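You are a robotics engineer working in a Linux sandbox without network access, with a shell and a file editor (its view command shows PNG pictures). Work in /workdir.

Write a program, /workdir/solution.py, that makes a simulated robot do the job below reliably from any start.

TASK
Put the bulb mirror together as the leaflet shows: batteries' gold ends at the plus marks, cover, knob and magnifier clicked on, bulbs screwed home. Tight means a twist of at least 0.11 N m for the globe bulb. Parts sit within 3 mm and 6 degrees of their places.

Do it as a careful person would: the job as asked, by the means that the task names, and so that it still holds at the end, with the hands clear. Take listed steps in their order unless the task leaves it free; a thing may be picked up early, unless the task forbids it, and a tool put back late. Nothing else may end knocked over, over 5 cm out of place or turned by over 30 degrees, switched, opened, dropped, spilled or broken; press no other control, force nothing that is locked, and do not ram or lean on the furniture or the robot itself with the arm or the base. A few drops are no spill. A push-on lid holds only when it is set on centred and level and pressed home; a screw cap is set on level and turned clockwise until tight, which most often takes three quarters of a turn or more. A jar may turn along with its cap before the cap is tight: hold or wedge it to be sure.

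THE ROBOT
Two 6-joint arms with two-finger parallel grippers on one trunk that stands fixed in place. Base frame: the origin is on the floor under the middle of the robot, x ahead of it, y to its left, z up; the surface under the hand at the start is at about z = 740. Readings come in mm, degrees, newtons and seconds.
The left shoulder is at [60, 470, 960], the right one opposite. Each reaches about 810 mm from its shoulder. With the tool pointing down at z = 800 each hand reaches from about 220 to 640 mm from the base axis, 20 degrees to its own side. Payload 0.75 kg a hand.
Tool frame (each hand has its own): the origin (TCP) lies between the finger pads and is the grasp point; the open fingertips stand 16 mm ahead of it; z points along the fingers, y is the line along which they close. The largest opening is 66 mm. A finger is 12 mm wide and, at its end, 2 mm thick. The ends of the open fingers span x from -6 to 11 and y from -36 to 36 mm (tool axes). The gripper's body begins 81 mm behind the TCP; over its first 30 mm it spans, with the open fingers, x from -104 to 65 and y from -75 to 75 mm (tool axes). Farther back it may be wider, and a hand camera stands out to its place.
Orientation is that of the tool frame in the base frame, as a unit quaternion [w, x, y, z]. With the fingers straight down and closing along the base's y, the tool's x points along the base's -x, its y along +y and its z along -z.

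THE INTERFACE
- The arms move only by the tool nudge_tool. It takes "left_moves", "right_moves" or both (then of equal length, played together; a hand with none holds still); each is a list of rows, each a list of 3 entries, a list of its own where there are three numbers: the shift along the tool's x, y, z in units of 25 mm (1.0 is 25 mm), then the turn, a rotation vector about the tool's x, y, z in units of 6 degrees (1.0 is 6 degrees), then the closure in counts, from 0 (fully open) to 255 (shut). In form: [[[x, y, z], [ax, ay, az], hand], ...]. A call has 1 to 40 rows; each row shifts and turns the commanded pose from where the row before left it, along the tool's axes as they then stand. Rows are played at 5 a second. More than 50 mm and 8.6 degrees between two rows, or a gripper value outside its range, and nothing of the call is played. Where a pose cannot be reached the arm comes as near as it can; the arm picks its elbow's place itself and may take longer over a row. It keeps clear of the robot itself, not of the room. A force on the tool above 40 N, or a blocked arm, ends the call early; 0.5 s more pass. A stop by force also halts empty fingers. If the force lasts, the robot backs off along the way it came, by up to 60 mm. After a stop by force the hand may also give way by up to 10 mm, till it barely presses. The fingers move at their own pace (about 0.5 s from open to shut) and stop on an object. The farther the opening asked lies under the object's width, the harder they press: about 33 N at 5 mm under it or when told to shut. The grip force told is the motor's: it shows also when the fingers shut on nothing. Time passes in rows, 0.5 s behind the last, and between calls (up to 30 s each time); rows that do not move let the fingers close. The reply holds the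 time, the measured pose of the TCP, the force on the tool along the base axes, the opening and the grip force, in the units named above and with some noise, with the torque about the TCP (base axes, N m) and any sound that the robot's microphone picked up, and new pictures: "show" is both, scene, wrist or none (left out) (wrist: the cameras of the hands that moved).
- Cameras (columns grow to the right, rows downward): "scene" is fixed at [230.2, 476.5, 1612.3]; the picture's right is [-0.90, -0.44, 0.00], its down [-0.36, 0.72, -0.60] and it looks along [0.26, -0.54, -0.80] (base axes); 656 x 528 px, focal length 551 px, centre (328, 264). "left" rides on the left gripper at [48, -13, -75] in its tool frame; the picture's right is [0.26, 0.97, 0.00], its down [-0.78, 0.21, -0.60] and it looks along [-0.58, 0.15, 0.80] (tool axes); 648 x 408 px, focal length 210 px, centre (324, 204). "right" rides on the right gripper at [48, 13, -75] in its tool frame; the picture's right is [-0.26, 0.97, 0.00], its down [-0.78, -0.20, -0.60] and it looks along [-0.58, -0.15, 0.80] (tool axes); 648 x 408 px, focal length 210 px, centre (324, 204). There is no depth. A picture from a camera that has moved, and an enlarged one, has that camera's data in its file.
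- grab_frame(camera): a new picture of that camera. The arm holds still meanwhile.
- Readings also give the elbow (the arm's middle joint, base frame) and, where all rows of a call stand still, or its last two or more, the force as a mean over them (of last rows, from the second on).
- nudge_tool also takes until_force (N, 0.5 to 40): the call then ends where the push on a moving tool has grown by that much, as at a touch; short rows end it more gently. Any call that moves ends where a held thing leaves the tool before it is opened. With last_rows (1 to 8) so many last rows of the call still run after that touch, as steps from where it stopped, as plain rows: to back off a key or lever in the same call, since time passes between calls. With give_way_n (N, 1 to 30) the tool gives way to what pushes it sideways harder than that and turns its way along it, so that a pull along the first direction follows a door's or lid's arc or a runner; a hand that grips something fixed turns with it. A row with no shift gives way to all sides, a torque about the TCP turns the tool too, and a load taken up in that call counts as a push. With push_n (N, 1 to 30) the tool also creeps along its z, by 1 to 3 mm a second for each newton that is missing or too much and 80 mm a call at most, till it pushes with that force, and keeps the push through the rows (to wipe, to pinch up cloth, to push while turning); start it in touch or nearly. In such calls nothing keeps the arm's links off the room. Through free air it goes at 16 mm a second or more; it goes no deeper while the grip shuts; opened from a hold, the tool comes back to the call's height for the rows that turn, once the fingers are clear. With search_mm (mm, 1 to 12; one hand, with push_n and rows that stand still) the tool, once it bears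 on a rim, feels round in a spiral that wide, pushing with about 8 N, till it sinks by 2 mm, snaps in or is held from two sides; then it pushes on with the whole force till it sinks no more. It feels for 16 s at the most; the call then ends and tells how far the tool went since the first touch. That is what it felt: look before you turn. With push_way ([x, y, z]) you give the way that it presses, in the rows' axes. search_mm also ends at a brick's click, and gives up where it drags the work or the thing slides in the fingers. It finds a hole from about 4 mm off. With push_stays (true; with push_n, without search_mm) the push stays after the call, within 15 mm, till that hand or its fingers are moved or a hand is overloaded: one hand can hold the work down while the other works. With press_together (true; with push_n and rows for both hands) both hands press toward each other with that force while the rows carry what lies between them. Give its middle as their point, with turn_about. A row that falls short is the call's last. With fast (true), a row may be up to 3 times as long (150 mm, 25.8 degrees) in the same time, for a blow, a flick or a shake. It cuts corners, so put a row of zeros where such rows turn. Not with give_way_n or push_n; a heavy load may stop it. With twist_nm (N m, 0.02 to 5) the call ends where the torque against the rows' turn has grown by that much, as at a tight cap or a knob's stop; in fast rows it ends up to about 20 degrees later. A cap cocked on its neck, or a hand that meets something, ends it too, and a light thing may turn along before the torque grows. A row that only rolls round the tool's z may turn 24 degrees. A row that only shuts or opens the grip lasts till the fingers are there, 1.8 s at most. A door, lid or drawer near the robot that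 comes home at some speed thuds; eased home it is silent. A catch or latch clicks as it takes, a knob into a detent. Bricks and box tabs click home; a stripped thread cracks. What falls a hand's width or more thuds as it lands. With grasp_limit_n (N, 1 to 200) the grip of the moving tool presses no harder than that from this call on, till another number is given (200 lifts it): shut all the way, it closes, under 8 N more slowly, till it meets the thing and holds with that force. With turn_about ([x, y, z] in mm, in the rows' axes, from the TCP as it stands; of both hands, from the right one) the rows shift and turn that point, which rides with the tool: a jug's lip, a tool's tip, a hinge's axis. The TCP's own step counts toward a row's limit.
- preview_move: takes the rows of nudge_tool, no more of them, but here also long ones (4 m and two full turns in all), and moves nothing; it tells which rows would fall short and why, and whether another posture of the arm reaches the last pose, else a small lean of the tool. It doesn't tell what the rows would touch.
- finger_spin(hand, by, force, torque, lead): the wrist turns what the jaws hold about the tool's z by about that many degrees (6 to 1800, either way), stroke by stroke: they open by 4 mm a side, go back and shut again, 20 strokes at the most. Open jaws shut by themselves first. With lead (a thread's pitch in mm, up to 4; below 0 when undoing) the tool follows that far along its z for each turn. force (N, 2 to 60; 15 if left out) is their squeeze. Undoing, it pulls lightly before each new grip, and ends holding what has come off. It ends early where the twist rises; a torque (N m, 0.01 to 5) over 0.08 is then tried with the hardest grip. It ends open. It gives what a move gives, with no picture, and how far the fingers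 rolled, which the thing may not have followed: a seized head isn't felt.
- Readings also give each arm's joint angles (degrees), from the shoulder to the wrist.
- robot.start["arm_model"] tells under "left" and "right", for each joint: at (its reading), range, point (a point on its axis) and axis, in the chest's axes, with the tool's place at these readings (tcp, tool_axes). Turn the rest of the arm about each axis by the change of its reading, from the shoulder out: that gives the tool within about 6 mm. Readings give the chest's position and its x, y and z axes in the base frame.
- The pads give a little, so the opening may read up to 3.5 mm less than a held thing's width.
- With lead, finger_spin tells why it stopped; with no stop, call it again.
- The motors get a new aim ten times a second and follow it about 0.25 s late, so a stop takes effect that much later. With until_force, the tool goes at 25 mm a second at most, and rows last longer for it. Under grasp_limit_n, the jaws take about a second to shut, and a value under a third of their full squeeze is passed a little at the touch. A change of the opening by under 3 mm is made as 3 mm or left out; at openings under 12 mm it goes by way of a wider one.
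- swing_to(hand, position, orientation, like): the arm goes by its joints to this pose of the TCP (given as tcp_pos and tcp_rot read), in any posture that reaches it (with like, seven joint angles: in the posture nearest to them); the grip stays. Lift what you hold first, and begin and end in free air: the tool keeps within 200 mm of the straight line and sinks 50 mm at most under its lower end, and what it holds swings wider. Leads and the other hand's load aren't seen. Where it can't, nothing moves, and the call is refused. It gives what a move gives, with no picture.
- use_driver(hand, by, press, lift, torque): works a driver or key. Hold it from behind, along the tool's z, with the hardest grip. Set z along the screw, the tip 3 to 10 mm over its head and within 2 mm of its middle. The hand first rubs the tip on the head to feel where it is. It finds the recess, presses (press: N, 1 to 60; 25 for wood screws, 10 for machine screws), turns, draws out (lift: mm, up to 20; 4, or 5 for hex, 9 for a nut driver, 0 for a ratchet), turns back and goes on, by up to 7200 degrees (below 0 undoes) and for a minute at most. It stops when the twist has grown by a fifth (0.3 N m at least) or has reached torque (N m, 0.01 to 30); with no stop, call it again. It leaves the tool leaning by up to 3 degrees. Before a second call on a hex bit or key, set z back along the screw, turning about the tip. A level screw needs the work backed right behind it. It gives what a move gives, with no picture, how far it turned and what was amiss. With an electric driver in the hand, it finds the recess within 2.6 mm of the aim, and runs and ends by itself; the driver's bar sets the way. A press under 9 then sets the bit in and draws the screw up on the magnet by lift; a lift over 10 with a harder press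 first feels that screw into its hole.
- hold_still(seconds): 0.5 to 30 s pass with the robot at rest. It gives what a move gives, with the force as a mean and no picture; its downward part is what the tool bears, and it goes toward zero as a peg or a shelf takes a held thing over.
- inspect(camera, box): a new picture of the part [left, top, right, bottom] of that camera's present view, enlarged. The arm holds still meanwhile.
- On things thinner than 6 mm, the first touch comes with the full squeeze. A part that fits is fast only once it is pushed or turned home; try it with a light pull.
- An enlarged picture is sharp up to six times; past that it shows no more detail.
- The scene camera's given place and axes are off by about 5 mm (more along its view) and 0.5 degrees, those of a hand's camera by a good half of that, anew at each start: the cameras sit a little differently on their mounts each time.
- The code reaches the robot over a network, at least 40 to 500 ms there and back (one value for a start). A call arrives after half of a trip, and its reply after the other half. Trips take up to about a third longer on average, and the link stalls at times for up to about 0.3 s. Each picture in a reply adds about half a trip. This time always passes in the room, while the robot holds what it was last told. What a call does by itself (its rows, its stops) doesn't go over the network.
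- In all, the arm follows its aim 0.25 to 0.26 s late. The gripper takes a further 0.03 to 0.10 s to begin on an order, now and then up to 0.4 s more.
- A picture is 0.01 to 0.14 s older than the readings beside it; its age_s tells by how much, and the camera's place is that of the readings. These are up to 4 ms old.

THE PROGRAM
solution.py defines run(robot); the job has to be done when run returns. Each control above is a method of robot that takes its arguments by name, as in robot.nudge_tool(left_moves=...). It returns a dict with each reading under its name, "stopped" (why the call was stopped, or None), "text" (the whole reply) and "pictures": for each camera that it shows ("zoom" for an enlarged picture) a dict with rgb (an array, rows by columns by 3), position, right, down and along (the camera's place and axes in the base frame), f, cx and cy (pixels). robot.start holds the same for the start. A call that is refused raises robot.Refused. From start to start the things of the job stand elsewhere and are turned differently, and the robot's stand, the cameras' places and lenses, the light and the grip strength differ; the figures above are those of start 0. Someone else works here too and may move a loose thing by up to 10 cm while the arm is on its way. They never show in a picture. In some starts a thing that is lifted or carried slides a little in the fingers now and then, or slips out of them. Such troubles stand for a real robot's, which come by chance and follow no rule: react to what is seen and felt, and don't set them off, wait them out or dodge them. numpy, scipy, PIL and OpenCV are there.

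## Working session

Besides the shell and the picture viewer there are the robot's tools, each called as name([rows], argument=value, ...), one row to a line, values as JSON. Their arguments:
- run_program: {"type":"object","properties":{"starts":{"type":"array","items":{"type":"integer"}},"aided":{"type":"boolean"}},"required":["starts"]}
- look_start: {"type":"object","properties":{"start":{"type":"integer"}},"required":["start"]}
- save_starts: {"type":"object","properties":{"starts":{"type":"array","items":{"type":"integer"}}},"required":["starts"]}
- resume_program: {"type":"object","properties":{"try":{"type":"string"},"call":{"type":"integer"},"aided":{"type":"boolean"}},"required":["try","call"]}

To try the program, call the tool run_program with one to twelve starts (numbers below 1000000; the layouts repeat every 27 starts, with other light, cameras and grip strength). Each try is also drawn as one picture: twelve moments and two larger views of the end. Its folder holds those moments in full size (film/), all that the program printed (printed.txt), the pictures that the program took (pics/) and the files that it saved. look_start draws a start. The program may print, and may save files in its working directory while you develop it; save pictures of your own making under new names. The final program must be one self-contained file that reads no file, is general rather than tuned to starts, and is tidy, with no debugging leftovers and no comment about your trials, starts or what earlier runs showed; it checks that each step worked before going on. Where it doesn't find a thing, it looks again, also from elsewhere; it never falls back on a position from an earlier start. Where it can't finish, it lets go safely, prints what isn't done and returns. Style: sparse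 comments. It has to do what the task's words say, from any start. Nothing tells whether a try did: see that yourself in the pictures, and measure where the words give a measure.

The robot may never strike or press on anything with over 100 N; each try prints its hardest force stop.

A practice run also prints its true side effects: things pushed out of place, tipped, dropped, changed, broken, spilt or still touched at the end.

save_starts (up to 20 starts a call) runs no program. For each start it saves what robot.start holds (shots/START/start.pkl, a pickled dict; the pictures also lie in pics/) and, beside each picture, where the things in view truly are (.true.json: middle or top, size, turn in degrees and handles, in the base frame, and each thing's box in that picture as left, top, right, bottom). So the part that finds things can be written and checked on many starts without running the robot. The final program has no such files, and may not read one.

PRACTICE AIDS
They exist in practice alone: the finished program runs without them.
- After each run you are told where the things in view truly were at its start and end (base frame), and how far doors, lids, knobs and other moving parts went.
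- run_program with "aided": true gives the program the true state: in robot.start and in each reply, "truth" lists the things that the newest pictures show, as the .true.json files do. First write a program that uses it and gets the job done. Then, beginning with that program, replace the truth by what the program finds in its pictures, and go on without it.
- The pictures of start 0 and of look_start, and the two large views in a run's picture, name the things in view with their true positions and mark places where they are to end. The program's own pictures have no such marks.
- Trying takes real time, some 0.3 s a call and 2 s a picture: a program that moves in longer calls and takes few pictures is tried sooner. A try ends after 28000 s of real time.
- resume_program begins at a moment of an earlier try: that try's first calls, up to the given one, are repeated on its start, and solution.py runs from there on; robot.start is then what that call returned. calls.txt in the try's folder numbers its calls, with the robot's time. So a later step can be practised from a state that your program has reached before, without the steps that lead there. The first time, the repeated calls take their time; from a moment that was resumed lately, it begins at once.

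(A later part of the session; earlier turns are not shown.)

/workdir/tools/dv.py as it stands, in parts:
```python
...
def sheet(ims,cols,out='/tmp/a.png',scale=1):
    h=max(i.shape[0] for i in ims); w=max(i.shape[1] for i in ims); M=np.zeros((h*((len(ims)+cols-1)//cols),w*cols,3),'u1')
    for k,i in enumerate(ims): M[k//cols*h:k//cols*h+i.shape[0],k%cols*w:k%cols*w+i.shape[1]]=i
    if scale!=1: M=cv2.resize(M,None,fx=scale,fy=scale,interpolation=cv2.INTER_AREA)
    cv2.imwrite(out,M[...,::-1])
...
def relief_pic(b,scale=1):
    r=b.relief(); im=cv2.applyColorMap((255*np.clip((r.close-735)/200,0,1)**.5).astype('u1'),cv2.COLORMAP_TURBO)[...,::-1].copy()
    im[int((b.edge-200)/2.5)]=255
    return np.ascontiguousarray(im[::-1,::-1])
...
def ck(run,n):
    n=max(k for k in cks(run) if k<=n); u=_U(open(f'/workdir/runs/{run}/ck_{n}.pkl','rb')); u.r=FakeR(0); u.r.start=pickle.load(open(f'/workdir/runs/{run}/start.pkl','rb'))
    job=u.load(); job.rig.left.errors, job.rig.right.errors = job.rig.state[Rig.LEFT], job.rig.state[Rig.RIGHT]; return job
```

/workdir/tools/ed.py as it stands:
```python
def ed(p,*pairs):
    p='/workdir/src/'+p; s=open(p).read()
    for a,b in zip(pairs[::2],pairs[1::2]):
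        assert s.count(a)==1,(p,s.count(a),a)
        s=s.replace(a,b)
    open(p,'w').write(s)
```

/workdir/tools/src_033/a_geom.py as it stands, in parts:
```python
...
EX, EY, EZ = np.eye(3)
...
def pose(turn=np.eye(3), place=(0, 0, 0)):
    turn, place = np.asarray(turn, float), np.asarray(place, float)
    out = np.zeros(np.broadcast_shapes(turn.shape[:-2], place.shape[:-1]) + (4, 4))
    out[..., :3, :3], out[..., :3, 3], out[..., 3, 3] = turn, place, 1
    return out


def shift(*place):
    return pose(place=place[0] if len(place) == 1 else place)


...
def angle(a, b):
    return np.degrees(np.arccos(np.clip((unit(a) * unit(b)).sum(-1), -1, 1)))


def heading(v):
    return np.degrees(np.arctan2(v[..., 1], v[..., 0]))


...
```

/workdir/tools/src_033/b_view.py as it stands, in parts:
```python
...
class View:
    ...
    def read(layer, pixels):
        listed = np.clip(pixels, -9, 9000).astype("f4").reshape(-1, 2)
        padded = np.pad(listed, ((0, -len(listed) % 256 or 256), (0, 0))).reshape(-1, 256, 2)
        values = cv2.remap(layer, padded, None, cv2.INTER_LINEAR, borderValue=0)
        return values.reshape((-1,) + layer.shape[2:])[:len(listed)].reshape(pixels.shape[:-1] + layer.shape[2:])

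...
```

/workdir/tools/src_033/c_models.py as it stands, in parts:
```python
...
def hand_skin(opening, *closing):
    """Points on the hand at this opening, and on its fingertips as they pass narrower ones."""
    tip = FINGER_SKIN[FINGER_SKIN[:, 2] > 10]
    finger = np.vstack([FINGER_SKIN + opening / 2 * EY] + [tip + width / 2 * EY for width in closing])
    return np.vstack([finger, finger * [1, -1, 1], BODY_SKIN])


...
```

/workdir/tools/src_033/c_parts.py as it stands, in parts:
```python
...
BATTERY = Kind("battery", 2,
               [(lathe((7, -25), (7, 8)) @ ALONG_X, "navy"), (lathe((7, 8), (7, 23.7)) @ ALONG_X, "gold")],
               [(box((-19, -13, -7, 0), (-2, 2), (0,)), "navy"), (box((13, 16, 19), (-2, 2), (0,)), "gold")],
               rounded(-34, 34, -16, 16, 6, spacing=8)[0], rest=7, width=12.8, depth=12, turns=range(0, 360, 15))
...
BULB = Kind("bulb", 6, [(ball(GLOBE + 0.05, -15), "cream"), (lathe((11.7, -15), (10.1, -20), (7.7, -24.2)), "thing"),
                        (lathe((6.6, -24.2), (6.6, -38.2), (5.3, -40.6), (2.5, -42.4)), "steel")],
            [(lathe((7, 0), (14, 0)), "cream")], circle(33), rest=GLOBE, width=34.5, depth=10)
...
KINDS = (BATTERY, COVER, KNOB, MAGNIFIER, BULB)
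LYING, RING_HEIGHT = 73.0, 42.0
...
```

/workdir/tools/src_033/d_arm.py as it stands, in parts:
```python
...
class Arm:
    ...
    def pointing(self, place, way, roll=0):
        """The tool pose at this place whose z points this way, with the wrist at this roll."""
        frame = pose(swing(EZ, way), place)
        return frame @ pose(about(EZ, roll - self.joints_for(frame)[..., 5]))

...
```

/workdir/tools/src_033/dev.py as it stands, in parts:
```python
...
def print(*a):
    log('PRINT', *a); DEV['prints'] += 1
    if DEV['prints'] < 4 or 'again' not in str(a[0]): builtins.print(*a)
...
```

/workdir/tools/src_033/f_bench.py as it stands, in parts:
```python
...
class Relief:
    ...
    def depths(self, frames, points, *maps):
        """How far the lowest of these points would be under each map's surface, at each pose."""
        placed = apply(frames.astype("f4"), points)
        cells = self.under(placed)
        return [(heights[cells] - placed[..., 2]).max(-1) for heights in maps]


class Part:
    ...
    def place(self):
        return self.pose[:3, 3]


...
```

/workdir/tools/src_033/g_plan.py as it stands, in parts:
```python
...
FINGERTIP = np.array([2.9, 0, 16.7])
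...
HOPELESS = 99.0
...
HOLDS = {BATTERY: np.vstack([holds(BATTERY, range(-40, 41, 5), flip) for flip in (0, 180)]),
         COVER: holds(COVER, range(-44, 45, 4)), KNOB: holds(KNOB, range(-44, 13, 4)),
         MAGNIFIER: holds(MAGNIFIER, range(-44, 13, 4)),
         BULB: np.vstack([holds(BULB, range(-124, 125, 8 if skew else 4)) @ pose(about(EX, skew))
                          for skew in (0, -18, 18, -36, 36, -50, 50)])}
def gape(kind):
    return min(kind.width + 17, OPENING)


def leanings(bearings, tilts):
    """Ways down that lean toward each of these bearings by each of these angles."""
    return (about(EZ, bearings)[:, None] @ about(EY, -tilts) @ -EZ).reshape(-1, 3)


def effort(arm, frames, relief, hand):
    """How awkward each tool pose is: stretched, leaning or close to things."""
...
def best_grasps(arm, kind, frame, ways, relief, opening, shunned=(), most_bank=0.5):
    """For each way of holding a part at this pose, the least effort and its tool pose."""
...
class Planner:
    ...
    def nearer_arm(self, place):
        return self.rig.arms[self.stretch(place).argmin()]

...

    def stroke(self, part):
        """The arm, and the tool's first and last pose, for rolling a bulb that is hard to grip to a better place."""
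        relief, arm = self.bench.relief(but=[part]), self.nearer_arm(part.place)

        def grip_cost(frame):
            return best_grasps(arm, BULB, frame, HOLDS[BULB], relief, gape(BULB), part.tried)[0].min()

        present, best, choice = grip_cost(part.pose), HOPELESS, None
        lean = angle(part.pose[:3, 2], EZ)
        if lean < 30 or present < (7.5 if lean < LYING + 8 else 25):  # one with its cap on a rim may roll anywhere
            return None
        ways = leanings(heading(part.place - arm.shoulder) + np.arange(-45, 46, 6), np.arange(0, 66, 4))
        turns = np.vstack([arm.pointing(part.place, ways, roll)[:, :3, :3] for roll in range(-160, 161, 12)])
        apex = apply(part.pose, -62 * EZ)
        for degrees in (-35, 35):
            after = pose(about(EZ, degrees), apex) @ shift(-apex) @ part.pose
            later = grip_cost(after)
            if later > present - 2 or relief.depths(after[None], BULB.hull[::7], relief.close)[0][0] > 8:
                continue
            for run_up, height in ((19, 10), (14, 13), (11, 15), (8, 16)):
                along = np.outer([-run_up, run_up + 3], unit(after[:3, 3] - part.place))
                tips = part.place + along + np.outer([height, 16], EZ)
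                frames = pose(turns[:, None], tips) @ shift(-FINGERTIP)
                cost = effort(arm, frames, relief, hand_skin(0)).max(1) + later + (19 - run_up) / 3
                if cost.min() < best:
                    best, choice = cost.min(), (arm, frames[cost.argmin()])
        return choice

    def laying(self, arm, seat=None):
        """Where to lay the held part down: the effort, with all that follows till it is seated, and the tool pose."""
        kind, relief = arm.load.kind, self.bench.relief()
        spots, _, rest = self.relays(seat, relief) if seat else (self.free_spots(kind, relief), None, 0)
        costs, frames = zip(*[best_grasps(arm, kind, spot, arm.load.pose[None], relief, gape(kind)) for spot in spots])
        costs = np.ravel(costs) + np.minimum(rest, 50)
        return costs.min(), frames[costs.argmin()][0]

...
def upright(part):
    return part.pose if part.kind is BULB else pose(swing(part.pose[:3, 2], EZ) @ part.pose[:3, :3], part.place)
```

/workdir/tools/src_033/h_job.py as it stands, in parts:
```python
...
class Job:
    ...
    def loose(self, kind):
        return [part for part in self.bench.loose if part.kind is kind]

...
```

```bash
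cd /workdir && cat src/dev.py && ls runs/033_start40 | tr '\n' ' ' && tail -60 runs/033_start40/log.txt | cut -c1-160; cat tools/ed.py; cat tools/dv.py
```

```text
# ---- development harness (not part of the final program)
import pickle, time, traceback, sys, builtins
np.set_printoptions(precision=1, suppress=True, linewidth=220)
_LOG = open('log.txt', 'w')
def log(*a):
    _LOG.write(re.sub(r' +', ' ', f'[{DEV["n"]} {DEV["t"]:.0f}] ' + ' '.join(map(str, a))).replace('[ ', '[') + '\n'); _LOG.flush()
def print(*a):
    log('PRINT', *a); DEV['prints'] += 1
    if DEV['prints'] < 4 or 'again' not in str(a[0]): builtins.print(*a)
DEV = dict(n=0, t=0, rec=[], truth=[], views=[], prints=0, job=None, act='')
class Spy:
    def __init__(s, robot): s.start = robot.start; DEV['truth'] = robot.start.get('truth', [])
    @property
    def Refused(s): return _ROBOT.Refused
    def __getattr__(s, name):
        if name.startswith('__'): raise AttributeError(name)
        def f(**k):
            try: r = getattr(_ROBOT, name)(**k)
            finally: DEV['n'] += 1
            DEV['t'] = r.get('time_s', DEV['t'])
            if r.get('truth') and r.get('pictures'): DEV['truth'] = r['truth']
            DEV['rec'].append((DEV['n'], name, k, {a: b for a, b in r.items() if a not in ('pictures', 'truth')}))
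            extra = [l for l in r.get('text', '').split('\n') if not l.startswith(('left_', 'right_', 'time_s', 'chest', 'left joints', 'right joints', 'stops so far')) and name not in ('inspect', 'grab_frame')]
            if extra and any(extra): log(' text:', name, ' | '.join(extra).replace('; the commanded pose is now the measured one', '')[:260])
            return r
        return f
def keep(tag, view, **more):
    DEV['views'].append(dict(tag=tag, act=DEV['act'], n=DEV['n'], rgb=cv2.imencode('.png', view.raw)[1], frame=view.frame.copy(), f=view.f, centre=view.centre, balance=view.balance,
        free=cv2.imencode('.png', (view.free * 255).astype('u1'))[1], tool=getattr(view, 'tool', None), side=view.arm.side if getattr(view, 'arm', None) else 'scene',
        width=view.arm.width if getattr(view, 'arm', None) else None, truth=DEV['truth'], **more))
def dump():
    pickle.dump({k: v for k, v in DEV.items() if k not in ('job', 'zoom', 'stop')}, open('dev.pkl', 'wb'))
def truth(name): return [t for t in DEV['truth'] if name == t['name']]
TRUE_NAME = dict(battery='battery', cover='battery cover', knob='dimmer knob', magnifier='round magnifier', bulb='globe bulb')
def true_miss(kind, T):
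    c = apply(T, {BULB: (0, 0, -11.5), COVER: (0, 0, -3), KNOB: (0, 0, -2), MAGNIFIER: (0, 0, -4)}.get(kind, (0, 0, 0)))
    t = min(truth(TRUE_NAME[kind.name]), key=lambda t: norm(t['centre'] - c), default=None)
    return 'no truth' if t is None else f"true-est {t['centre'] - c} tilt {t['tilt']}/{angle(T[:3, 2], EZ):.0f}"
def wrap_method(cls, name):
    def deco(f):
        orig = getattr(cls, name); setattr(cls, name, lambda self, *a, **k: f(orig, self, *a, **k))
    return deco
FITS = []
@wrap_method(Fit, '__init__')
def _(orig, self, *a, **k):
    orig(self, *a, **k); FITS.append(self)
@wrap_method(Rig, 'fit_mirror')
def _(orig, self, view, *a, **k):
    before = self.mirror.copy(); frame0 = view.frame.copy(); FITS.clear()
    out = orig(self, view, *a, **k); t = truth('bulb mirror'); view.fit = max(FITS, key=lambda f: f.share)
    log(' mirror', view.arm.side[0] if view.arm else 'scene', 'share %.2f hits %d' % (view.fit.share, view.fit.hits), 'innov', step_of(inv(before) @ view.fit.pose),
        'M', self.state[42:], 'true', [*t[0]['centre'][:2], t[0]['yaw']] if t else '')
    keep('mirror', view, mirror=self.mirror if out is None else out, fit=view.fit.pose, share=view.fit.share, frame0=frame0)
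    return out
@wrap_method(Rig, 'zoom')
def _(orig, self, *a, **k):
    DEV['zoom'] = v = orig(self, *a, **k); return v
@wrap_method(Job, 'close_fit')
def _(orig, self, arm, kind, guess, slack, *a, **k):
    fit, tool = orig(self, arm, kind, guess, slack, *a, **k); v = DEV.pop('zoom')
    keep('part', v, kind=kind.name, guess=guess, slack=slack, fit=fit.pose, share=fit.share, held=bool(arm.load))
    log(' fit', kind.name, 'held' if arm.load else '', 'share %.2f hits %d' % (fit.share, fit.hits), 'change', step_of(inv(guess) @ fit.pose), true_miss(kind, fit.pose))
    return fit, tool
@wrap_method(Bench, 'observe')
def _(orig, self, view, *a, **k):
    keep('observe', view, mirror=self.rig.mirror); orig(self, view, *a, **k)
    log(' loose', ' '.join(f'{p.kind.name[:2]}({p.place[0]:.0f},{p.place[1]:.0f})' for p in self.loose))
@wrap_method(Planner, 'pickup')
def _(orig, self, seat, parts, arms, *a):
    r = orig(self, seat, parts, arms, *a)
    if not a: log(' pickup', seat.name, 'cost %.1f' % r[0], r[1].side, r[2].place, 'tilt %.0f' % angle(r[3][:3, 2], -EZ), 'q', r[1].joints_for(r[3]).round())
    return r
def status(arm, ref, tag='', point=(0, 0, 0)):
    log(' ' + tag, 'off', apply(arm.frame, point) - apply(ref, point), 'F', arm.read('wrist_force'), 'w', arm.width)
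@wrap_method(Arm, 'bear')
def _(orig, self, frame, point, force, *a, **k):
    z = self.miss(frame, point)[2]; r = orig(self, frame, point, force, *a, **k); status(self, frame, f'bear{force}{"s" if a and norm(a[0]) else ""} from {z:.1f}', point); return r
@wrap_method(Arm, 'descend')
def _(orig, self, goal, point=(0, 0, 0), *a, **k):
    n = DEV['n']; r = orig(self, goal, point, *a, **k)
    if DEV['act'] != 'screw_home': status(self, goal, f'{"settle" if k.get("aiming", True) else "lower"} x{DEV["n"] - n} z {apply(goal, point)[2]:.1f} elbow {self.q[2]:.0f} tilt {angle(goal[:3, 2], -EZ):.0f}', point)
    return r
@wrap_method(Arm, 'roll')
def _(orig, self, degrees, *a, **k):
    q = self.q[5]; r = orig(self, degrees, *a, **k)
    if 'twist_nm' in k: log(' rolled %.0f of %.0f' % (self.q[5] - q, degrees), 'twist %.2f' % (-self.read('wrist_torque') @ self.frame[:3, 2]), 'g', self.read('finger_force'), 'tilt %.0f' % angle(self.frame[:3, 2], -EZ))
    return r
@wrap_method(Job, 'view_load')
def _(orig, self, arm, *a):
    before = arm.load.pose.copy(); orig(self, arm, *a)
    if arm.load.kind is BULB: log(' cap', 'score %.2f' % DEV['cap'], 'change', step_of(before @ inv(arm.load.pose))[:3], true_miss(BULB, arm.frame @ arm.load.pose))
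_aim_cap = aim_cap
def aim_cap(*a):
    r = _aim_cap(*a); DEV['cap'] = r[1]; return r
for _name in ('find_mirror', 'calibrate', 'survey', 'search_round', 'roll_out', 'pull_mirror', 'fetch', 'lay_down', 'insert', 'press_home', 'screw_home'):
    @wrap_method(Job, _name)
    def _(orig, self, *a, _name=_name, **k):
        DEV['act'] = _name
        log(_name.upper(), *[getattr(x, 'name', None) or getattr(x, 'side', None) or (x.end if isinstance(x, Pull) else '') for x in a if not isinstance(x, list)])
        return orig(self, *a, **k)
class _P(pickle.Pickler):
    def persistent_id(self, o):
        if isinstance(o, Kind): return ('kind', o.name)
        if isinstance(o, type) and o.__name__ in ('Job', 'Rig', 'Arm', 'Bench', 'Planner', 'Part', 'Seat', 'Spy'): return ('class', o.__name__)
        if isinstance(o, Spy): return ('spy', '')
class _U(pickle.Unpickler):
    def persistent_load(self, p):
        return {k.name: k for k in KINDS}[p[1]] if p[0] == 'kind' else _SPY if p[0] == 'spy' else globals()[p[1]]
def _shallow(o): return dict(cls=type(o).__name__, d=o.__dict__)
_P.reducer_override = lambda self, o: (object.__new__, (type(o),), o.__dict__) if type(o).__name__ in ('Job', 'Rig', 'Arm', 'Bench', 'Planner', 'Part', 'Seat') else NotImplemented
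@wrap_method(Job, 'advance')
def _(orig, self, step):
    for arm in self.arms: arm.reading = {k: v for k, v in arm.reading.items() if k not in ('pictures', 'truth')}
    with open(f'ck_{DEV["n"]}.pkl', 'wb') as f: _P(f).dump(self)
    if DEV.get('stop') and DEV['stop'](self): raise KeyboardInterrupt
    try: return orig(self, step)
    except (ValueError, cv2.error): log(traceback.format_exc()); builtins.print('EXCEPTION'); raise
def dev_run(robot, resume=None, stop=None, patch=None):
    global _ROBOT, _SPY
    _ROBOT, _SPY = robot, Spy(robot); DEV['stop'] = stop
    try:
        if resume:
            _SPY.start = pickle.load(open(f'/workdir/runs/{resume[0]}/start.pkl', 'rb'))
            job = _U(open(f'/workdir/runs/{resume[0]}/ck_{resume[1]}.pkl', 'rb')).load(); DEV['n'] = resume[1]
            job.rig.left.errors, job.rig.right.errors = job.rig.state[Rig.LEFT], job.rig.state[Rig.RIGHT]
        else: job = Job(_SPY)
        for arm in job.arms: arm.__dict__.setdefault('lost_at', None)
        for part in job.bench.loose + [arm.load for arm in job.arms if arm.load]: part.__dict__.setdefault('tried', [])
        pickle.dump(_SPY.start, open('start.pkl', 'wb'))
        if patch: patch(job)
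        job.work()
    except KeyboardInterrupt: log('STOPPED')
    except Exception: log(traceback.format_exc()); builtins.print(traceback.format_exc())
    DEV['stop'] = None; log('END'); dump()
calls.txt ck_0.pkl ck_103.pkl ck_123.pkl ck_126.pkl ck_129.pkl ck_132.pkl ck_135.pkl ck_138.pkl ck_144.pkl ck_147.pkl ck_15.pkl ck_150.pkl ck_153.pkl ck_159.pkl ck_162.pkl ck_165.pkl ck_168.pkl ck_174.pkl ck_177.pkl ck_180.pkl ck_183.pkl ck_22.pkl ck_35.pkl ck_48.pkl ck_62.pkl ck_76.pkl ck_8.pkl ck_89.pkl dev.pkl film film.png log.txt pics printed.txt solution.py start.pkl [150 363] FETCH battery 1
[150 363] pickup battery 1 cost 99.6 right [555.6 92.3 746.6] tilt 0 q [49. 89. 178. 2. 87. -135.]
[152 374] loose bu(553,220) bu(623,212) co(484,215) ba(556,92) bu(546,-565) ma(475,-460) kn(503,-365) bu(624,147) bu(612,-408) bu(565,-331)
[153 374] fit battery share 0.79 hits 86 change [0. -0.1 -0.2 -0.4 0.4 0.7] true-est [-1.3 4.8 0.3] tilt 49/0
[153 374] PRINT the battery cannot be gripped as it seemed to lie; trying again
[153 374] FETCH battery 1
[153 374] pickup battery 1 cost 99.6 right [555.3 92.2 746.7] tilt 0 q [49. 89. 178. 2. 87. -135.]
[153 374] PRINT the battery has to be found anew; trying again
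[153 374] FETCH battery 1
[153 374] SURVEY battery
[155 386] loose bu(553,220) bu(623,212) co(484,215) bu(546,-565) ma(475,-460) kn(503,-365) bu(624,147) bu(612,-408) ba(554,94) bu(565,-331)
[156 387] pickup battery 1 cost 99.6 right [554.2 93.7 747. ] tilt 0 q [49. 89. 178. 2. 87. -134.]
[158 398] loose bu(553,220) bu(623,212) co(484,215) ba(556,93) bu(546,-565) ma(475,-460) kn(503,-365) bu(624,147) bu(612,-408) bu(565,-331)
[159 398] fit battery share 0.97 hits 99 change [0. -0.1 0.3 -0.3 -0.2 0.4] true-est [-1.8 4.4 0.5] tilt 49/0
[159 398] PRINT the battery cannot be gripped as it seemed to lie; trying again
[159 398] FETCH battery 1
[159 398] pickup battery 1 cost 99.6 right [555.8 92.6 746.5] tilt 0 q [49. 89. 178. 2. 87. -135.]
[161 407] loose bu(553,220) bu(623,212) co(484,215) ba(556,92) bu(546,-565) ma(475,-460) kn(503,-365) bu(624,147) bu(612,-408) bu(565,-331)
[162 407] fit battery share 0.94 hits 99 change [0. -0.1 0.2 -0.4 0.1 0.6] true-est [-1.5 4.6 0.2] tilt 49/0
[162 407] PRINT the battery cannot be gripped as it seemed to lie; trying again
[162 407] FETCH battery 1
[162 407] pickup battery 1 cost 99.6 right [555.5 92.4 746.8] tilt 0 q [49. 89. 178. 2. 87. -135.]
[164 417] loose bu(553,220) bu(623,212) co(484,215) ba(556,92) bu(546,-565) ma(475,-460) kn(503,-365) bu(624,147) bu(612,-408) bu(565,-331)
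[165 417] fit battery share 0.98 hits 100 change [0. -0.1 0.1 -0.6 0.1 0.6] true-est [-1.6 4.5 0.2] tilt 49/0
[165 417] PRINT the battery cannot be gripped as it seemed to lie; trying again
[165 417] FETCH battery 1
[165 417] pickup battery 1 cost 99.6 right [555.6 92.5 746.8] tilt 0 q [49. 89. 178. 2. 87. -135.]
[167 425] loose bu(553,220) bu(623,212) co(484,215) ba(556,92) bu(546,-565) ma(475,-460) kn(503,-365) bu(624,147) bu(612,-408) bu(565,-331)
[168 425] fit battery share 0.99 hits 101 change [-0. -0.1 0. -0.6 0.1 0.8] true-est [-1.4 4.6 0.2] tilt 49/0
[168 425] PRINT the battery cannot be gripped as it seemed to lie; trying again
[168 425] FETCH battery 1
[168 425] pickup battery 1 cost 99.6 right [555.4 92.4 746.8] tilt 0 q [49. 89. 178. 2. 87. -135.]
[168 425] PRINT the battery has to be found anew; trying again
[168 425] FETCH battery 1
[168 425] SURVEY battery
[170 437] loose bu(553,220) bu(623,212) co(484,215) bu(546,-565) ma(475,-460) kn(503,-365) bu(624,147) bu(612,-408) ba(554,94) bu(565,-331)
[171 439] pickup battery 1 cost 99.6 right [554.5 94.1 747. ] tilt 0 q [49. 89. 178. 2. 87. -140.]
[173 450] loose bu(553,220) bu(623,212) co(484,215) ba(556,92) bu(546,-565) ma(475,-460) kn(503,-365) bu(624,147) bu(612,-408) bu(565,-331)
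[174 450] fit battery share 0.98 hits 101 change [0. -0.1 0.3 -0.3 0. 0.6] true-est [-1.5 4.5 0. ] tilt 49/0
[174 450] PRINT the battery cannot be gripped as it seemed to lie; trying again
[174 450] FETCH battery 1
[174 450] pickup battery 1 cost 99.6 right [555.5 92.5 747. ] tilt 0 q [49. 89. 178. 2. 87. -135.]
[176 459] loose bu(553,220) bu(623,212) co(484,215) ba(556,93) bu(546,-565) ma(475,-460) kn(503,-365) bu(624,147) bu(612,-408) bu(565,-331)
[177 459] fit battery share 0.91 hits 96 change [0. -0.1 0.2 -0.3 -0.2 0.6] true-est [-1.4 4.5 0.2] tilt 49/0
[177 459] PRINT the battery cannot be gripped as it seemed to lie; trying again
[177 459] FETCH battery 1
[177 459] pickup battery 1 cost 99.6 right [555.4 92.5 746.8] tilt 0 q [49. 89. 178. 2. 87. -135.]
[179 468] loose bu(553,220) bu(623,212) co(484,215) ba(556,92) bu(546,-565) ma(475,-460) kn(503,-365) bu(624,147) bu(612,-408) bu(565,-331)
[180 468] fit battery share 0.79 hits 84 change [0. -0.1 0. -0.5 0.3 0.6] true-est [-1.4 4.6 0.1] tilt 49/0
[180 468] PRINT the battery cannot be gripped as it seemed to lie; trying again
[180 468] FETCH battery 1
[180 468] pickup battery 1 cost 99.6 right [555.4 92.4 746.9] tilt 0 q [49. 89. 178. 2. 87. -135.]
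[182 477] loose bu(553,220) bu(623,212) co(484,215) ba(556,92) bu(546,-565) ma(475,-460) kn(503,-365) bu(624,147) bu(612,-408) bu(565,-331)
[183 477] fit battery share 0.89 hits 93 change [-0. -0.1 -0. -0.4 0.3 0.6] true-est [-1.4 4.4 0.2] tilt 49/0
[183 477] PRINT the battery cannot be gripped as it seemed to lie; trying again
[183 477] FETCH battery 1
[183 477] pickup battery 1 cost 99.6 right [555.4 92.6 746.8] tilt 0 q [49. 89. 178. 2. 87. -135.]
[183 477] PRINT the battery has to be found anew; trying again
[184 488] PRINT Not done: battery 1, cover, knob, magnifier, left bulb 1, left bulb 2, left bulb 3, right bulb 1, right bulb 2, right bulb 3
[184 488] END
def ed(p,*pairs):
    p='/workdir/src/'+p; s=open(p).read()
    for a,b in zip(pairs[::2],pairs[1::2]):
        assert s.count(a)==1,(p,s.count(a),a)
        s=s.replace(a,b)
    open(p,'w').write(s)
import pickle,glob,sys,time
for f in sorted(glob.glob('/workdir/src/[a-w]_*.py')): exec(compile(open(f).read(),f,'exec'))
np.set_printoptions(precision=2,suppress=True,linewidth=200)
def load(run):
    d=pickle.load(open(glob.glob(f'/workdir/runs/{run}/dev.pkl')[0],'rb')); return d
def mk(e):
    v=View(dict(rgb=cv2.imdecode(e['rgb'],1),f=e['f'],cx=e['centre'][0]+.5,cy=e['centre'][1]+.5),e['frame'],e['balance'])
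    v.free=(cv2.imdecode(e['free'],0)/255).astype('f4'); v.tool=e['tool']; v.e=e; return v
def canvas(v,scale=1,dim=True):
    im=v.raw.copy()
    if dim: im[v.free==0]=im[v.free==0]//2+np.array([0,0,50],'u1')
    return cv2.resize(im,None,fx=scale,fy=scale,interpolation=cv2.INTER_CUBIC)
def dots(im,v,P,col=(255,0,255),scale=1,r=12):
    for u,s in zip(v.project(P),v.sees(P)):
        if s: cv2.circle(im,tuple((((u+.5)*scale-.5)*16).astype(int)),r,col,-1,16,4)
def draw(im,v,model,T,col=(255,0,255),scale=1):
    for P,W,st in model(v,T):
        if len(P): dots(im,v,P,col,scale)
    return im
def crop(im,v,p,mm,size=260,scale=1):
    u=(v.project(np.array(p,float))+.5)*scale; r=mm*v.f/max(v.depth(np.array(p,float)),20)*scale; k=size/(2*r)
    return cv2.warpAffine(im,np.array([[k,0,size/2-k*u[0]],[0,k,size/2-k*u[1]]]),(size,size),flags=cv2.INTER_CUBIC)
def label(im,t):
    im=np.ascontiguousarray(im); cv2.putText(im,str(t),(3,12),0,.42,(0,0,0),3); cv2.putText(im,str(t),(3,12),0,.42,(255,255,0),1); return im
def sheet(ims,cols,out='/tmp/a.png',scale=1):
    h=max(i.shape[0] for i in ims); w=max(i.shape[1] for i in ims); M=np.zeros((h*((len(ims)+cols-1)//cols),w*cols,3),'u1')
    for k,i in enumerate(ims): M[k//cols*h:k//cols*h+i.shape[0],k%cols*w:k%cols*w+i.shape[1]]=i
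    if scale!=1: M=cv2.resize(M,None,fx=scale,fy=scale,interpolation=cv2.INTER_AREA)
    cv2.imwrite(out,M[...,::-1])
STARTS16=(1,2,3,4,7,8,11,13,16,19,22,25)
def true_pose(t):
    c=np.array(t['centre'],float); n=t['name']
    if n=='battery': return 'battery',flat(*c,t['yaw'])
    if n=='battery cover': return 'cover',flat(*c,t['yaw'])@shift(0,0,3)
    if n=='dimmer knob': return 'knob',flat(*c,0)@shift(0,0,2)
    if n=='round magnifier': return 'magnifier',flat(*c,0)@shift(0,0,4)
    return None,None
NAME={'battery':BATTERY,'battery cover':COVER,'dimmer knob':KNOB,'round magnifier':MAGNIFIER,'globe bulb':BULB}
def centre_of(kind,T): return apply(T,{BULB:(0,0,-11.5),COVER:(0,0,-3),KNOB:(0,0,-2),MAGNIFIER:(0,0,-4)}.get(kind,(0,0,0)))
class FakeR:
    class Refused(Exception): pass
    def __init__(s,k): s.start=pickle.load(open(f'/workdir/shots/{k%27}/start.pkl','rb'))
def relief_pic(b,scale=1):
    r=b.relief(); im=cv2.applyColorMap((255*np.clip((r.close-735)/200,0,1)**.5).astype('u1'),cv2.COLORMAP_TURBO)[...,::-1].copy()
    im[int((b.edge-200)/2.5)]=255
    return np.ascontiguousarray(im[::-1,::-1])
class _U(pickle.Unpickler):
    def persistent_load(self, p):
        return {k.name: k for k in KINDS}[p[1]] if p[0] == 'kind' else self.r if p[0] == 'spy' else globals()[p[1]]
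def cks(run): return sorted(int(f.split('_')[-1][:-4]) for f in glob.glob(f'/workdir/runs/{run}/ck_*'))
def ck(run,n):
    n=max(k for k in cks(run) if k<=n); u=_U(open(f'/workdir/runs/{run}/ck_{n}.pkl','rb')); u.r=FakeR(0); u.r.start=pickle.load(open(f'/workdir/runs/{run}/start.pkl','rb'))
    job=u.load(); job.rig.left.errors, job.rig.right.errors = job.rig.state[Rig.LEFT], job.rig.state[Rig.RIGHT]; return job
```

```bash
cd /workdir && cat src/d_arm.py
```

```text
# ---------------------------------------------------------------- the arms

UPPER_ARM, FOREARM, HAND = 305.9, 300.0, 199.75
OPENING, STAGE = 66.0, 3.5
# How far joint zeros, the shoulder's seat and the tool's seat may be off their readings.
ARM_DOUBT = np.array([1.2, 0.6, 0.7, 3, 1.5, 1.2, 0.3, 0.3, 0.3, 4, 3, 1.5, 0.3, 0.3, 0.3, 0.6, 0.6, 0.8])
JOINT_PLAY = np.array([0.04, 0.04, 0.06, 0.1, 0.1, 0.1])
FRICTION = np.array([0.13, 1.15, 0.27, 0.14, 0.14, 0.12])
STIFFNESS = np.array([2.3, 4.2, 5.5, 2.3, 2.0, 0.8])


class Trouble(Exception):
    pass


def forward(q):
    """Tool pose and elbow, seen from the shoulder, for swivel, shoulder, elbow, twist, bend and roll."""
    swivel = about(EZ, q[..., 0])
    elbow = UPPER_ARM * (swivel @ about(EY, q[..., 1]))[..., 2]
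    forearm = swivel @ about(EY, q[..., 1] + 90 - q[..., 2])
    turn = forearm @ about(EX, q[..., 3]) @ about(EY, q[..., 4] + 90) @ about(EZ, q[..., 5])
    return pose(turn, elbow + FOREARM * forearm[..., 0] + HAND * turn[..., 2]), elbow


def backward(frame):
    wrist = frame[..., :3, 3] - HAND * frame[..., :3, 2]
    far = np.clip(norm(wrist, axis=-1), 50, UPPER_ARM + FOREARM - 0.1)
    swivel = heading(wrist)
    elbow = np.degrees(np.arccos((UPPER_ARM ** 2 + FOREARM ** 2 - far ** 2) / (2 * UPPER_ARM * FOREARM)))
    raised = np.degrees(np.arccos((UPPER_ARM ** 2 + far ** 2 - FOREARM ** 2) / (2 * UPPER_ARM * far)))
    shoulder = angle(wrist, EZ) - raised
    turn = (about(EZ, swivel) @ about(EY, shoulder + 90 - elbow)).swapaxes(-1, -2) @ frame[..., :3, :3]
    twist, bend = np.degrees(np.arctan2(turn[..., 1, 2], -turn[..., 2, 2])), angle(turn[..., 2], EX)
    roll = heading(((about(EX, twist) @ about(EY, bend + 90)).swapaxes(-1, -2) @ turn)[..., 0])
    return np.stack([swivel, shoulder, elbow, twist, bend, roll], -1)


def leeway(q):
    """Degrees left before the first joint comes to the end of its useful range."""
    low, high = np.array([-110, -25, 50, -110, 14, -170]), np.array([110, 80.5, 163, 110, 122, 170])
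    return np.minimum(q - low, high - q).min(-1)


def sag(q):
    """How far the arm's weight draws each joint off its aim."""
    reach = UPPER_ARM * math.sin(math.radians(q[1])) + FOREARM * math.sin(math.radians(q[2] - q[1]))
    return np.array([0, reach / 330, -0.3, 0, 0, 0])


def between(a, b, count):
    shares = np.arange(1, count + 1)[:, None] / count
    return pose(a[:3, :3] @ rot(shares * rotvec(inv(a) @ b)), a[:3, 3] + shares * (b - a)[:3, 3])


class Arm:
    """One arm. Poses are true ones in the base frame; joints are as the motors read them."""

    def __init__(self, robot, side):
        self.robot, self.side, self.reading = robot, side, dict(robot.start)
        self.sign = sign = 1 if side == "left" else -1
        self.shoulder = np.add(robot.start["arm_model"][side]["point"][1], robot.start["chest position"]).round()
        self.given_mount = pose([[0.2562 * sign, -0.7757, -0.5768], [0.9666, 0.2053 * sign, 0.1531 * sign],
                                 [0, -0.5968, 0.8024]], (48.2, -12.75 * sign, -74.8))
        self.mount = self.given_mount
        self.bias = self.read("tcp_pos") - self.shoulder - self.reported(robot.start["pictures"][side])[:3, 3]
        self.errors, self.calibrated = np.zeros(18), False
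        self.trim = np.zeros(6)
        self.closure, self.load, self.clicked, self.lost_at = 0, None, False, None
        self.note(robot.start)
        self.forget_aim()

    def read(self, name):
        return np.array(self.reading[f"{self.side}_{name}"], float)

    def reported(self, picture):
        return shift(-self.shoulder) @ View.given(picture) @ inv(self.given_mount)

    def note(self, reply):
        self.reading.update(reply)
        w, *xyz = self.read("tcp_rot")
        tool = pose(Rotation.from_quat([*xyz, w]).as_matrix(), self.read("tcp_pos") - self.bias - self.shoulder)

        def misfit(q):
            frame, elbow = forward(q)
            return np.r_[step_of(inv(tool) @ frame) * [2, 2, 2, 1, 1, 1], elbow + self.shoulder - self.read("elbow")]

        q = backward(tool)
        for _ in range(2):
            q = q - np.linalg.lstsq(slopes_of(misfit, q), misfit(q), rcond=1e-3)[0]
        self.q, self.width = q, float(self.read("width"))

    def call(self, control, **arguments):
        reply = getattr(self.robot, control)(**arguments)
        self.note(reply)
        self.clicked |= bool(re.search("heard:.*(snap|click)", reply["text"]))
        if reply["stopped"] or "out of reach" in reply["text"]:
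            self.forget_aim()
        if self.load and self.width < self.load.kind.width - 6:
            lost, self.load, self.lost_at = self.load, None, self.frame[:3, 3]
            raise Trouble(f"the {lost.kind.name} slipped out of the {self.side} hand")
        return reply

    def nudge(self, rows, **options):
        return self.call("nudge_tool", **{self.side + "_moves": rows}, **options)

    def still(self, count):
        return [[[0, 0, 0], [0, 0, 0], self.closure]] * count

    def frame_at(self, q, errors=None):
        errors = self.errors if errors is None else errors
        return shift(self.shoulder) @ moved(errors[6:12]) @ forward(q + errors[:6])[0] @ moved(errors[12:])

    def joints_for(self, frame):
        seat = shift(self.shoulder) @ moved(self.errors[6:12])
        return backward(inv(seat) @ frame @ inv(moved(self.errors[12:]))) - self.errors[:6]

    @property
    def frame(self):
        return self.frame_at(self.q)

    def pointing(self, place, way, roll=0):
        """The tool pose at this place whose z points this way, with the wrist at this roll."""
        frame = pose(swing(EZ, way), place)
        return frame @ pose(about(EZ, roll - self.joints_for(frame)[..., 5]))

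    def command(self, aims, rest=0, **options):
        """Plays the motors' aims as rows. A stop ends it."""
        rows = []
        for aim in aims:
            for count in range(1, 60):
                frames = forward(np.linspace(self.aim, aim, count + 1))[0]
                steps = step_of(inv(frames[:-1]) @ frames[1:])
                if norm(steps[:, :3], axis=1).max() < 8.4 and norm(steps[:, 3:], axis=1).max() < 48:
                    break
            rows += [[(step[3:] / 25).tolist(), (step[:3] / 6).tolist(), self.closure] for step in steps]
            self.aim = aim
        rows += self.still(rest)
        show = options.pop("show", "none")
        while True:
            part, rows = rows[:40], rows[40:]
            reply = self.nudge(part, show="none" if rows else show, **options)
            if reply["stopped"] or not rows:
                return reply

    def roll(self, degrees, pace=24, rest=0, **options):
        count = int(abs(degrees) / pace) + 1
        self.aim, self.wish = np.add([self.aim, self.wish], [0, 0, 0, 0, 0, degrees])
        row = [[0, 0, 0], [0, 0, degrees / count / 6], self.closure]
        return self.nudge([row] * count + self.still(rest), **options)

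    def start_from(self, q):
        self.wish, self.mark, self.way = q, q + self.trim, np.zeros(6)

    def forget_aim(self):
        self.aim, self.aim_known = self.q, False
        self.start_from(self.q)

    def renew_aim(self):
        """In free air, makes the commanded pose a known one again."""
        if not self.aim_known:
            frame = forward(self.q - sag(self.q))[0]
            x, y, z, w = Rotation.from_matrix(frame[:3, :3]).as_quat()
            place = (frame[:3, 3] + self.shoulder).tolist()
            try:
                self.call("swing_to", hand=self.side, position=place, orientation=[w, x, y, z])
            except self.robot.Refused:
                return
            self.aim, self.aim_known, self.trim = backward(frame), True, np.zeros(6)
            self.start_from(self.q)

    def follow(self, path, ahead=0, **options):
        """Follows a path of joint angles, aiming ahead of each joint by what friction holds it back."""
        aims, self.wish = [], path[-1]
        for q in path + self.trim:
            moves = abs(q - self.mark) > FRICTION / 4
            self.way, self.mark = np.where(moves, np.sign(q - self.mark), self.way), np.where(moves, q, self.mark)
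            aims.append(q - sag(q) + FRICTION * self.way)
        return self.command(np.array(aims) + ahead, **options)

    def line(self, start, goal, pace):
        step = step_of(inv(start) @ goal)
        frames = between(start, goal, int(max(norm(step[3:]) / pace, norm(step[:3]) / 5)) + 1)
        if norm(step[3:]) > 6:
            frames = np.concatenate([frames[:-1], between([start, *frames][-2], goal, 4)[[1, 2, 3]]])
        return list(self.joints_for(frames))

    def go(self, goal, pace=20, **options):
        return self.follow(self.line(self.frame_at(self.wish), goal, pace), **options)

    def rise(self, mm, **options):
        reply = self.go(shift(0, 0, mm) @ self.frame, **options)
        self.renew_aim()
        return reply

    def travel(self, goal, relief, **options):
        """Rises clear of what stands in the way, swings over and comes straight down on the goal."""
        if not self.aim_known:
            self.rise(25)
        start, q = self.frame, self.joints_for(goal)
        count = int(max(abs(q - self.q).max() / 7, norm((goal - start)[:3, 3]) / 32)) + 1
        frames = self.frame_at(np.linspace(self.q, q, count + 1))
        points = hand_skin(self.width)
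        if self.load:
            points = np.vstack([points, apply(self.load.pose, self.load.kind.hull[::7])])
        lifts = relief.depths(frames, points, np.maximum(relief.wide, TABLE + 28))[0] + (18 if self.load else 24)
        heights = frames[:, 2, 3] + np.clip(lifts, 0, 200)
        heights = np.minimum(np.maximum.accumulate(heights), np.maximum.accumulate(heights[::-1])[::-1])
        frames[:, 2, 3] = np.maximum.reduce([heights, np.r_[heights[1:], 0], np.r_[0, heights[:-1]]])
        path = self.line(start, frames[0], 25) if frames[0, 2, 3] > start[2, 3] + 1 else []
        path += list(self.joints_for(frames[1:]))
        path += self.line(frames[-1], goal, 20) if frames[-1, 2, 3] > goal[2, 3] + 1 else []
        self.trim *= 0.7
        reply = self.follow(path, **options)
        if reply["stopped"]:
            raise Trouble(f"the {self.side} arm was stopped on its way: {reply['stopped']}")
        return reply

    def miss(self, goal, point):
        return apply(self.frame, point) - apply(goal, point)

    def descend(self, goal, point=(0, 0, 0), aiming=True):
        """Comes straight down in like stages, till the goal or a touch. Gives the sideways miss at a point of the tool.

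        While it is aiming, each stage makes up for the last one's miss.
        """
        top = (self.frame_at(self.wish) - goal)[2, 3]
        for height in np.linspace(top, 0, max(round(top / STAGE), 1) + 1)[1:]:
            frame = shift(0, 0, height) @ goal
            stopped = self.go(frame)["stopped"]
            miss = self.miss(frame, point)
            if stopped or miss[2] > (6 if aiming else 3):
                break
            if aiming:
                self.trim += self.joints_for(shift(np.clip(-miss / 2, -1.5, 1.5)) @ frame) - self.joints_for(frame)
        return norm(miss[:2])

    def torques(self, q, point, force):
        return np.degrees(force @ slopes_of(lambda x: apply(self.frame_at(x), point), q)) / 1000

    def bear(self, goal, point, force, aside=0, **options):
        """Leans down with this force, and maybe aside, on what holds a point of the tool up over its goal."""
        q = self.joints_for(shift(0, 0, self.miss(goal, point)[2]) @ goal)
        torque = self.torques(q, point, aside - force * EZ)
        self.start_from(q)
        return self.follow([q], FRICTION * np.tanh(2 * torque) + torque / STIFFNESS, **options)

    def relax(self):
        self.start_from(self.q)
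        self.follow([self.q])

    def grip(self, opening, **options):
        self.closure = int(round(255 * (1 - np.clip(opening, 0, OPENING) / OPENING)))
        return self.nudge(self.still(1), **options)

    def let_go(self, opening):
        self.load = None
        self.grip(opening)
```

```bash
cd /workdir && cat > /tmp/e1.py <<'EOF'
exec(open('/workdir/tools/ed.py').read())
s=open('/workdir/src/g_plan.py').read()
a=s.index('    def stroke(self, part):'); b=s.index('    def laying(self')
new='''    def stroke(self, part):
        """The arm, and the tool's first and last pose, for stroking a part that is hard to grip to a better place."""
        kind, relief, arm = part.kind, self.bench.relief(but=[part]), self.nearer_arm(part.place)

        def grip_cost(frame):
            return best_grasps(arm, kind, frame, HOLDS[kind], relief, gape(kind), part.tried)[0].min()

        present, best, choice = grip_cost(upright(part)), HOPELESS, None
        lean = angle(part.pose[:3, 2], EZ)
        flat = LYING + 8 > lean > 30
        if present < (7.5 if flat else 25) or kind is BULB and lean < 30:  # a bulb on a rim may roll anywhere
            return None
        ways = leanings(heading(part.place - arm.shoulder) + np.arange(-45, 46, 6), np.arange(0, 66, 4))
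        turns = np.vstack([arm.pointing(part.place, ways, roll)[:, :3, :3] for roll in range(-160, 161, 12)])
        for after, tracks in (rolls if kind is BULB else shoves)(part):
            later = grip_cost(after)
            if later > present - 2 or relief.depths(after[None], kind.hull[::7], relief.close)[0][0] > 8:
                continue
            for tips, risk in tracks:
                frames = pose(turns[:, None], part.place + tips) @ shift(-FINGERTIP)
                cost = effort(arm, frames, relief, hand_skin(0)).max(1) + later + risk
                if cost.min() < best:
                    best, choice = cost.min(), (arm, frames[cost.argmin()])
        return choice

'''
open('/workdir/src/g_plan.py','w').write(s[:a]+new+s[b:])
EOF
cat > /tmp/t1.py <<'EOF'
exec(open('/workdir/tools/dv.py').read())
job=ck('033_start40',129)
b=job.bench; part=job.loose(BATTERY)[0]
print(part.pose, b.trays, job.rig.state[42:])
im=relief_pic(b)
print(im.shape)
sheet([im],1,scale=2)
print(BATTERY.hull[:,2].max(), BATTERY.hull[::7].shape, [k.hull[::7][:,2].min() for k in KINDS])
EOF
python /tmp/t1.py
```

```text
[[  1.    -0.06   0.   555.54]
 [  0.06   1.    -0.    93.05]
 [ -0.     0.     1.   746.49]
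 [  0.     0.     0.     1.  ]] [array([[ 449.56, -525.74],
       [ 431.35, -317.61],
       [ 688.83, -295.09],
       [ 707.04, -503.21]], dtype=float32), array([[708.44, 104.44],
       [447.44, 113.55],
       [454.8 , 324.35],
       [715.8 , 315.24]], dtype=float32)] [ 474.11 -108.    -58.66]
(272, 584, 3)
7.000000000000003 (28, 3) [np.float64(-7.000000000000003), np.float64(-14.0), np.float64(-10.0), np.float64(-4.0), np.float64(-42.4)]
```

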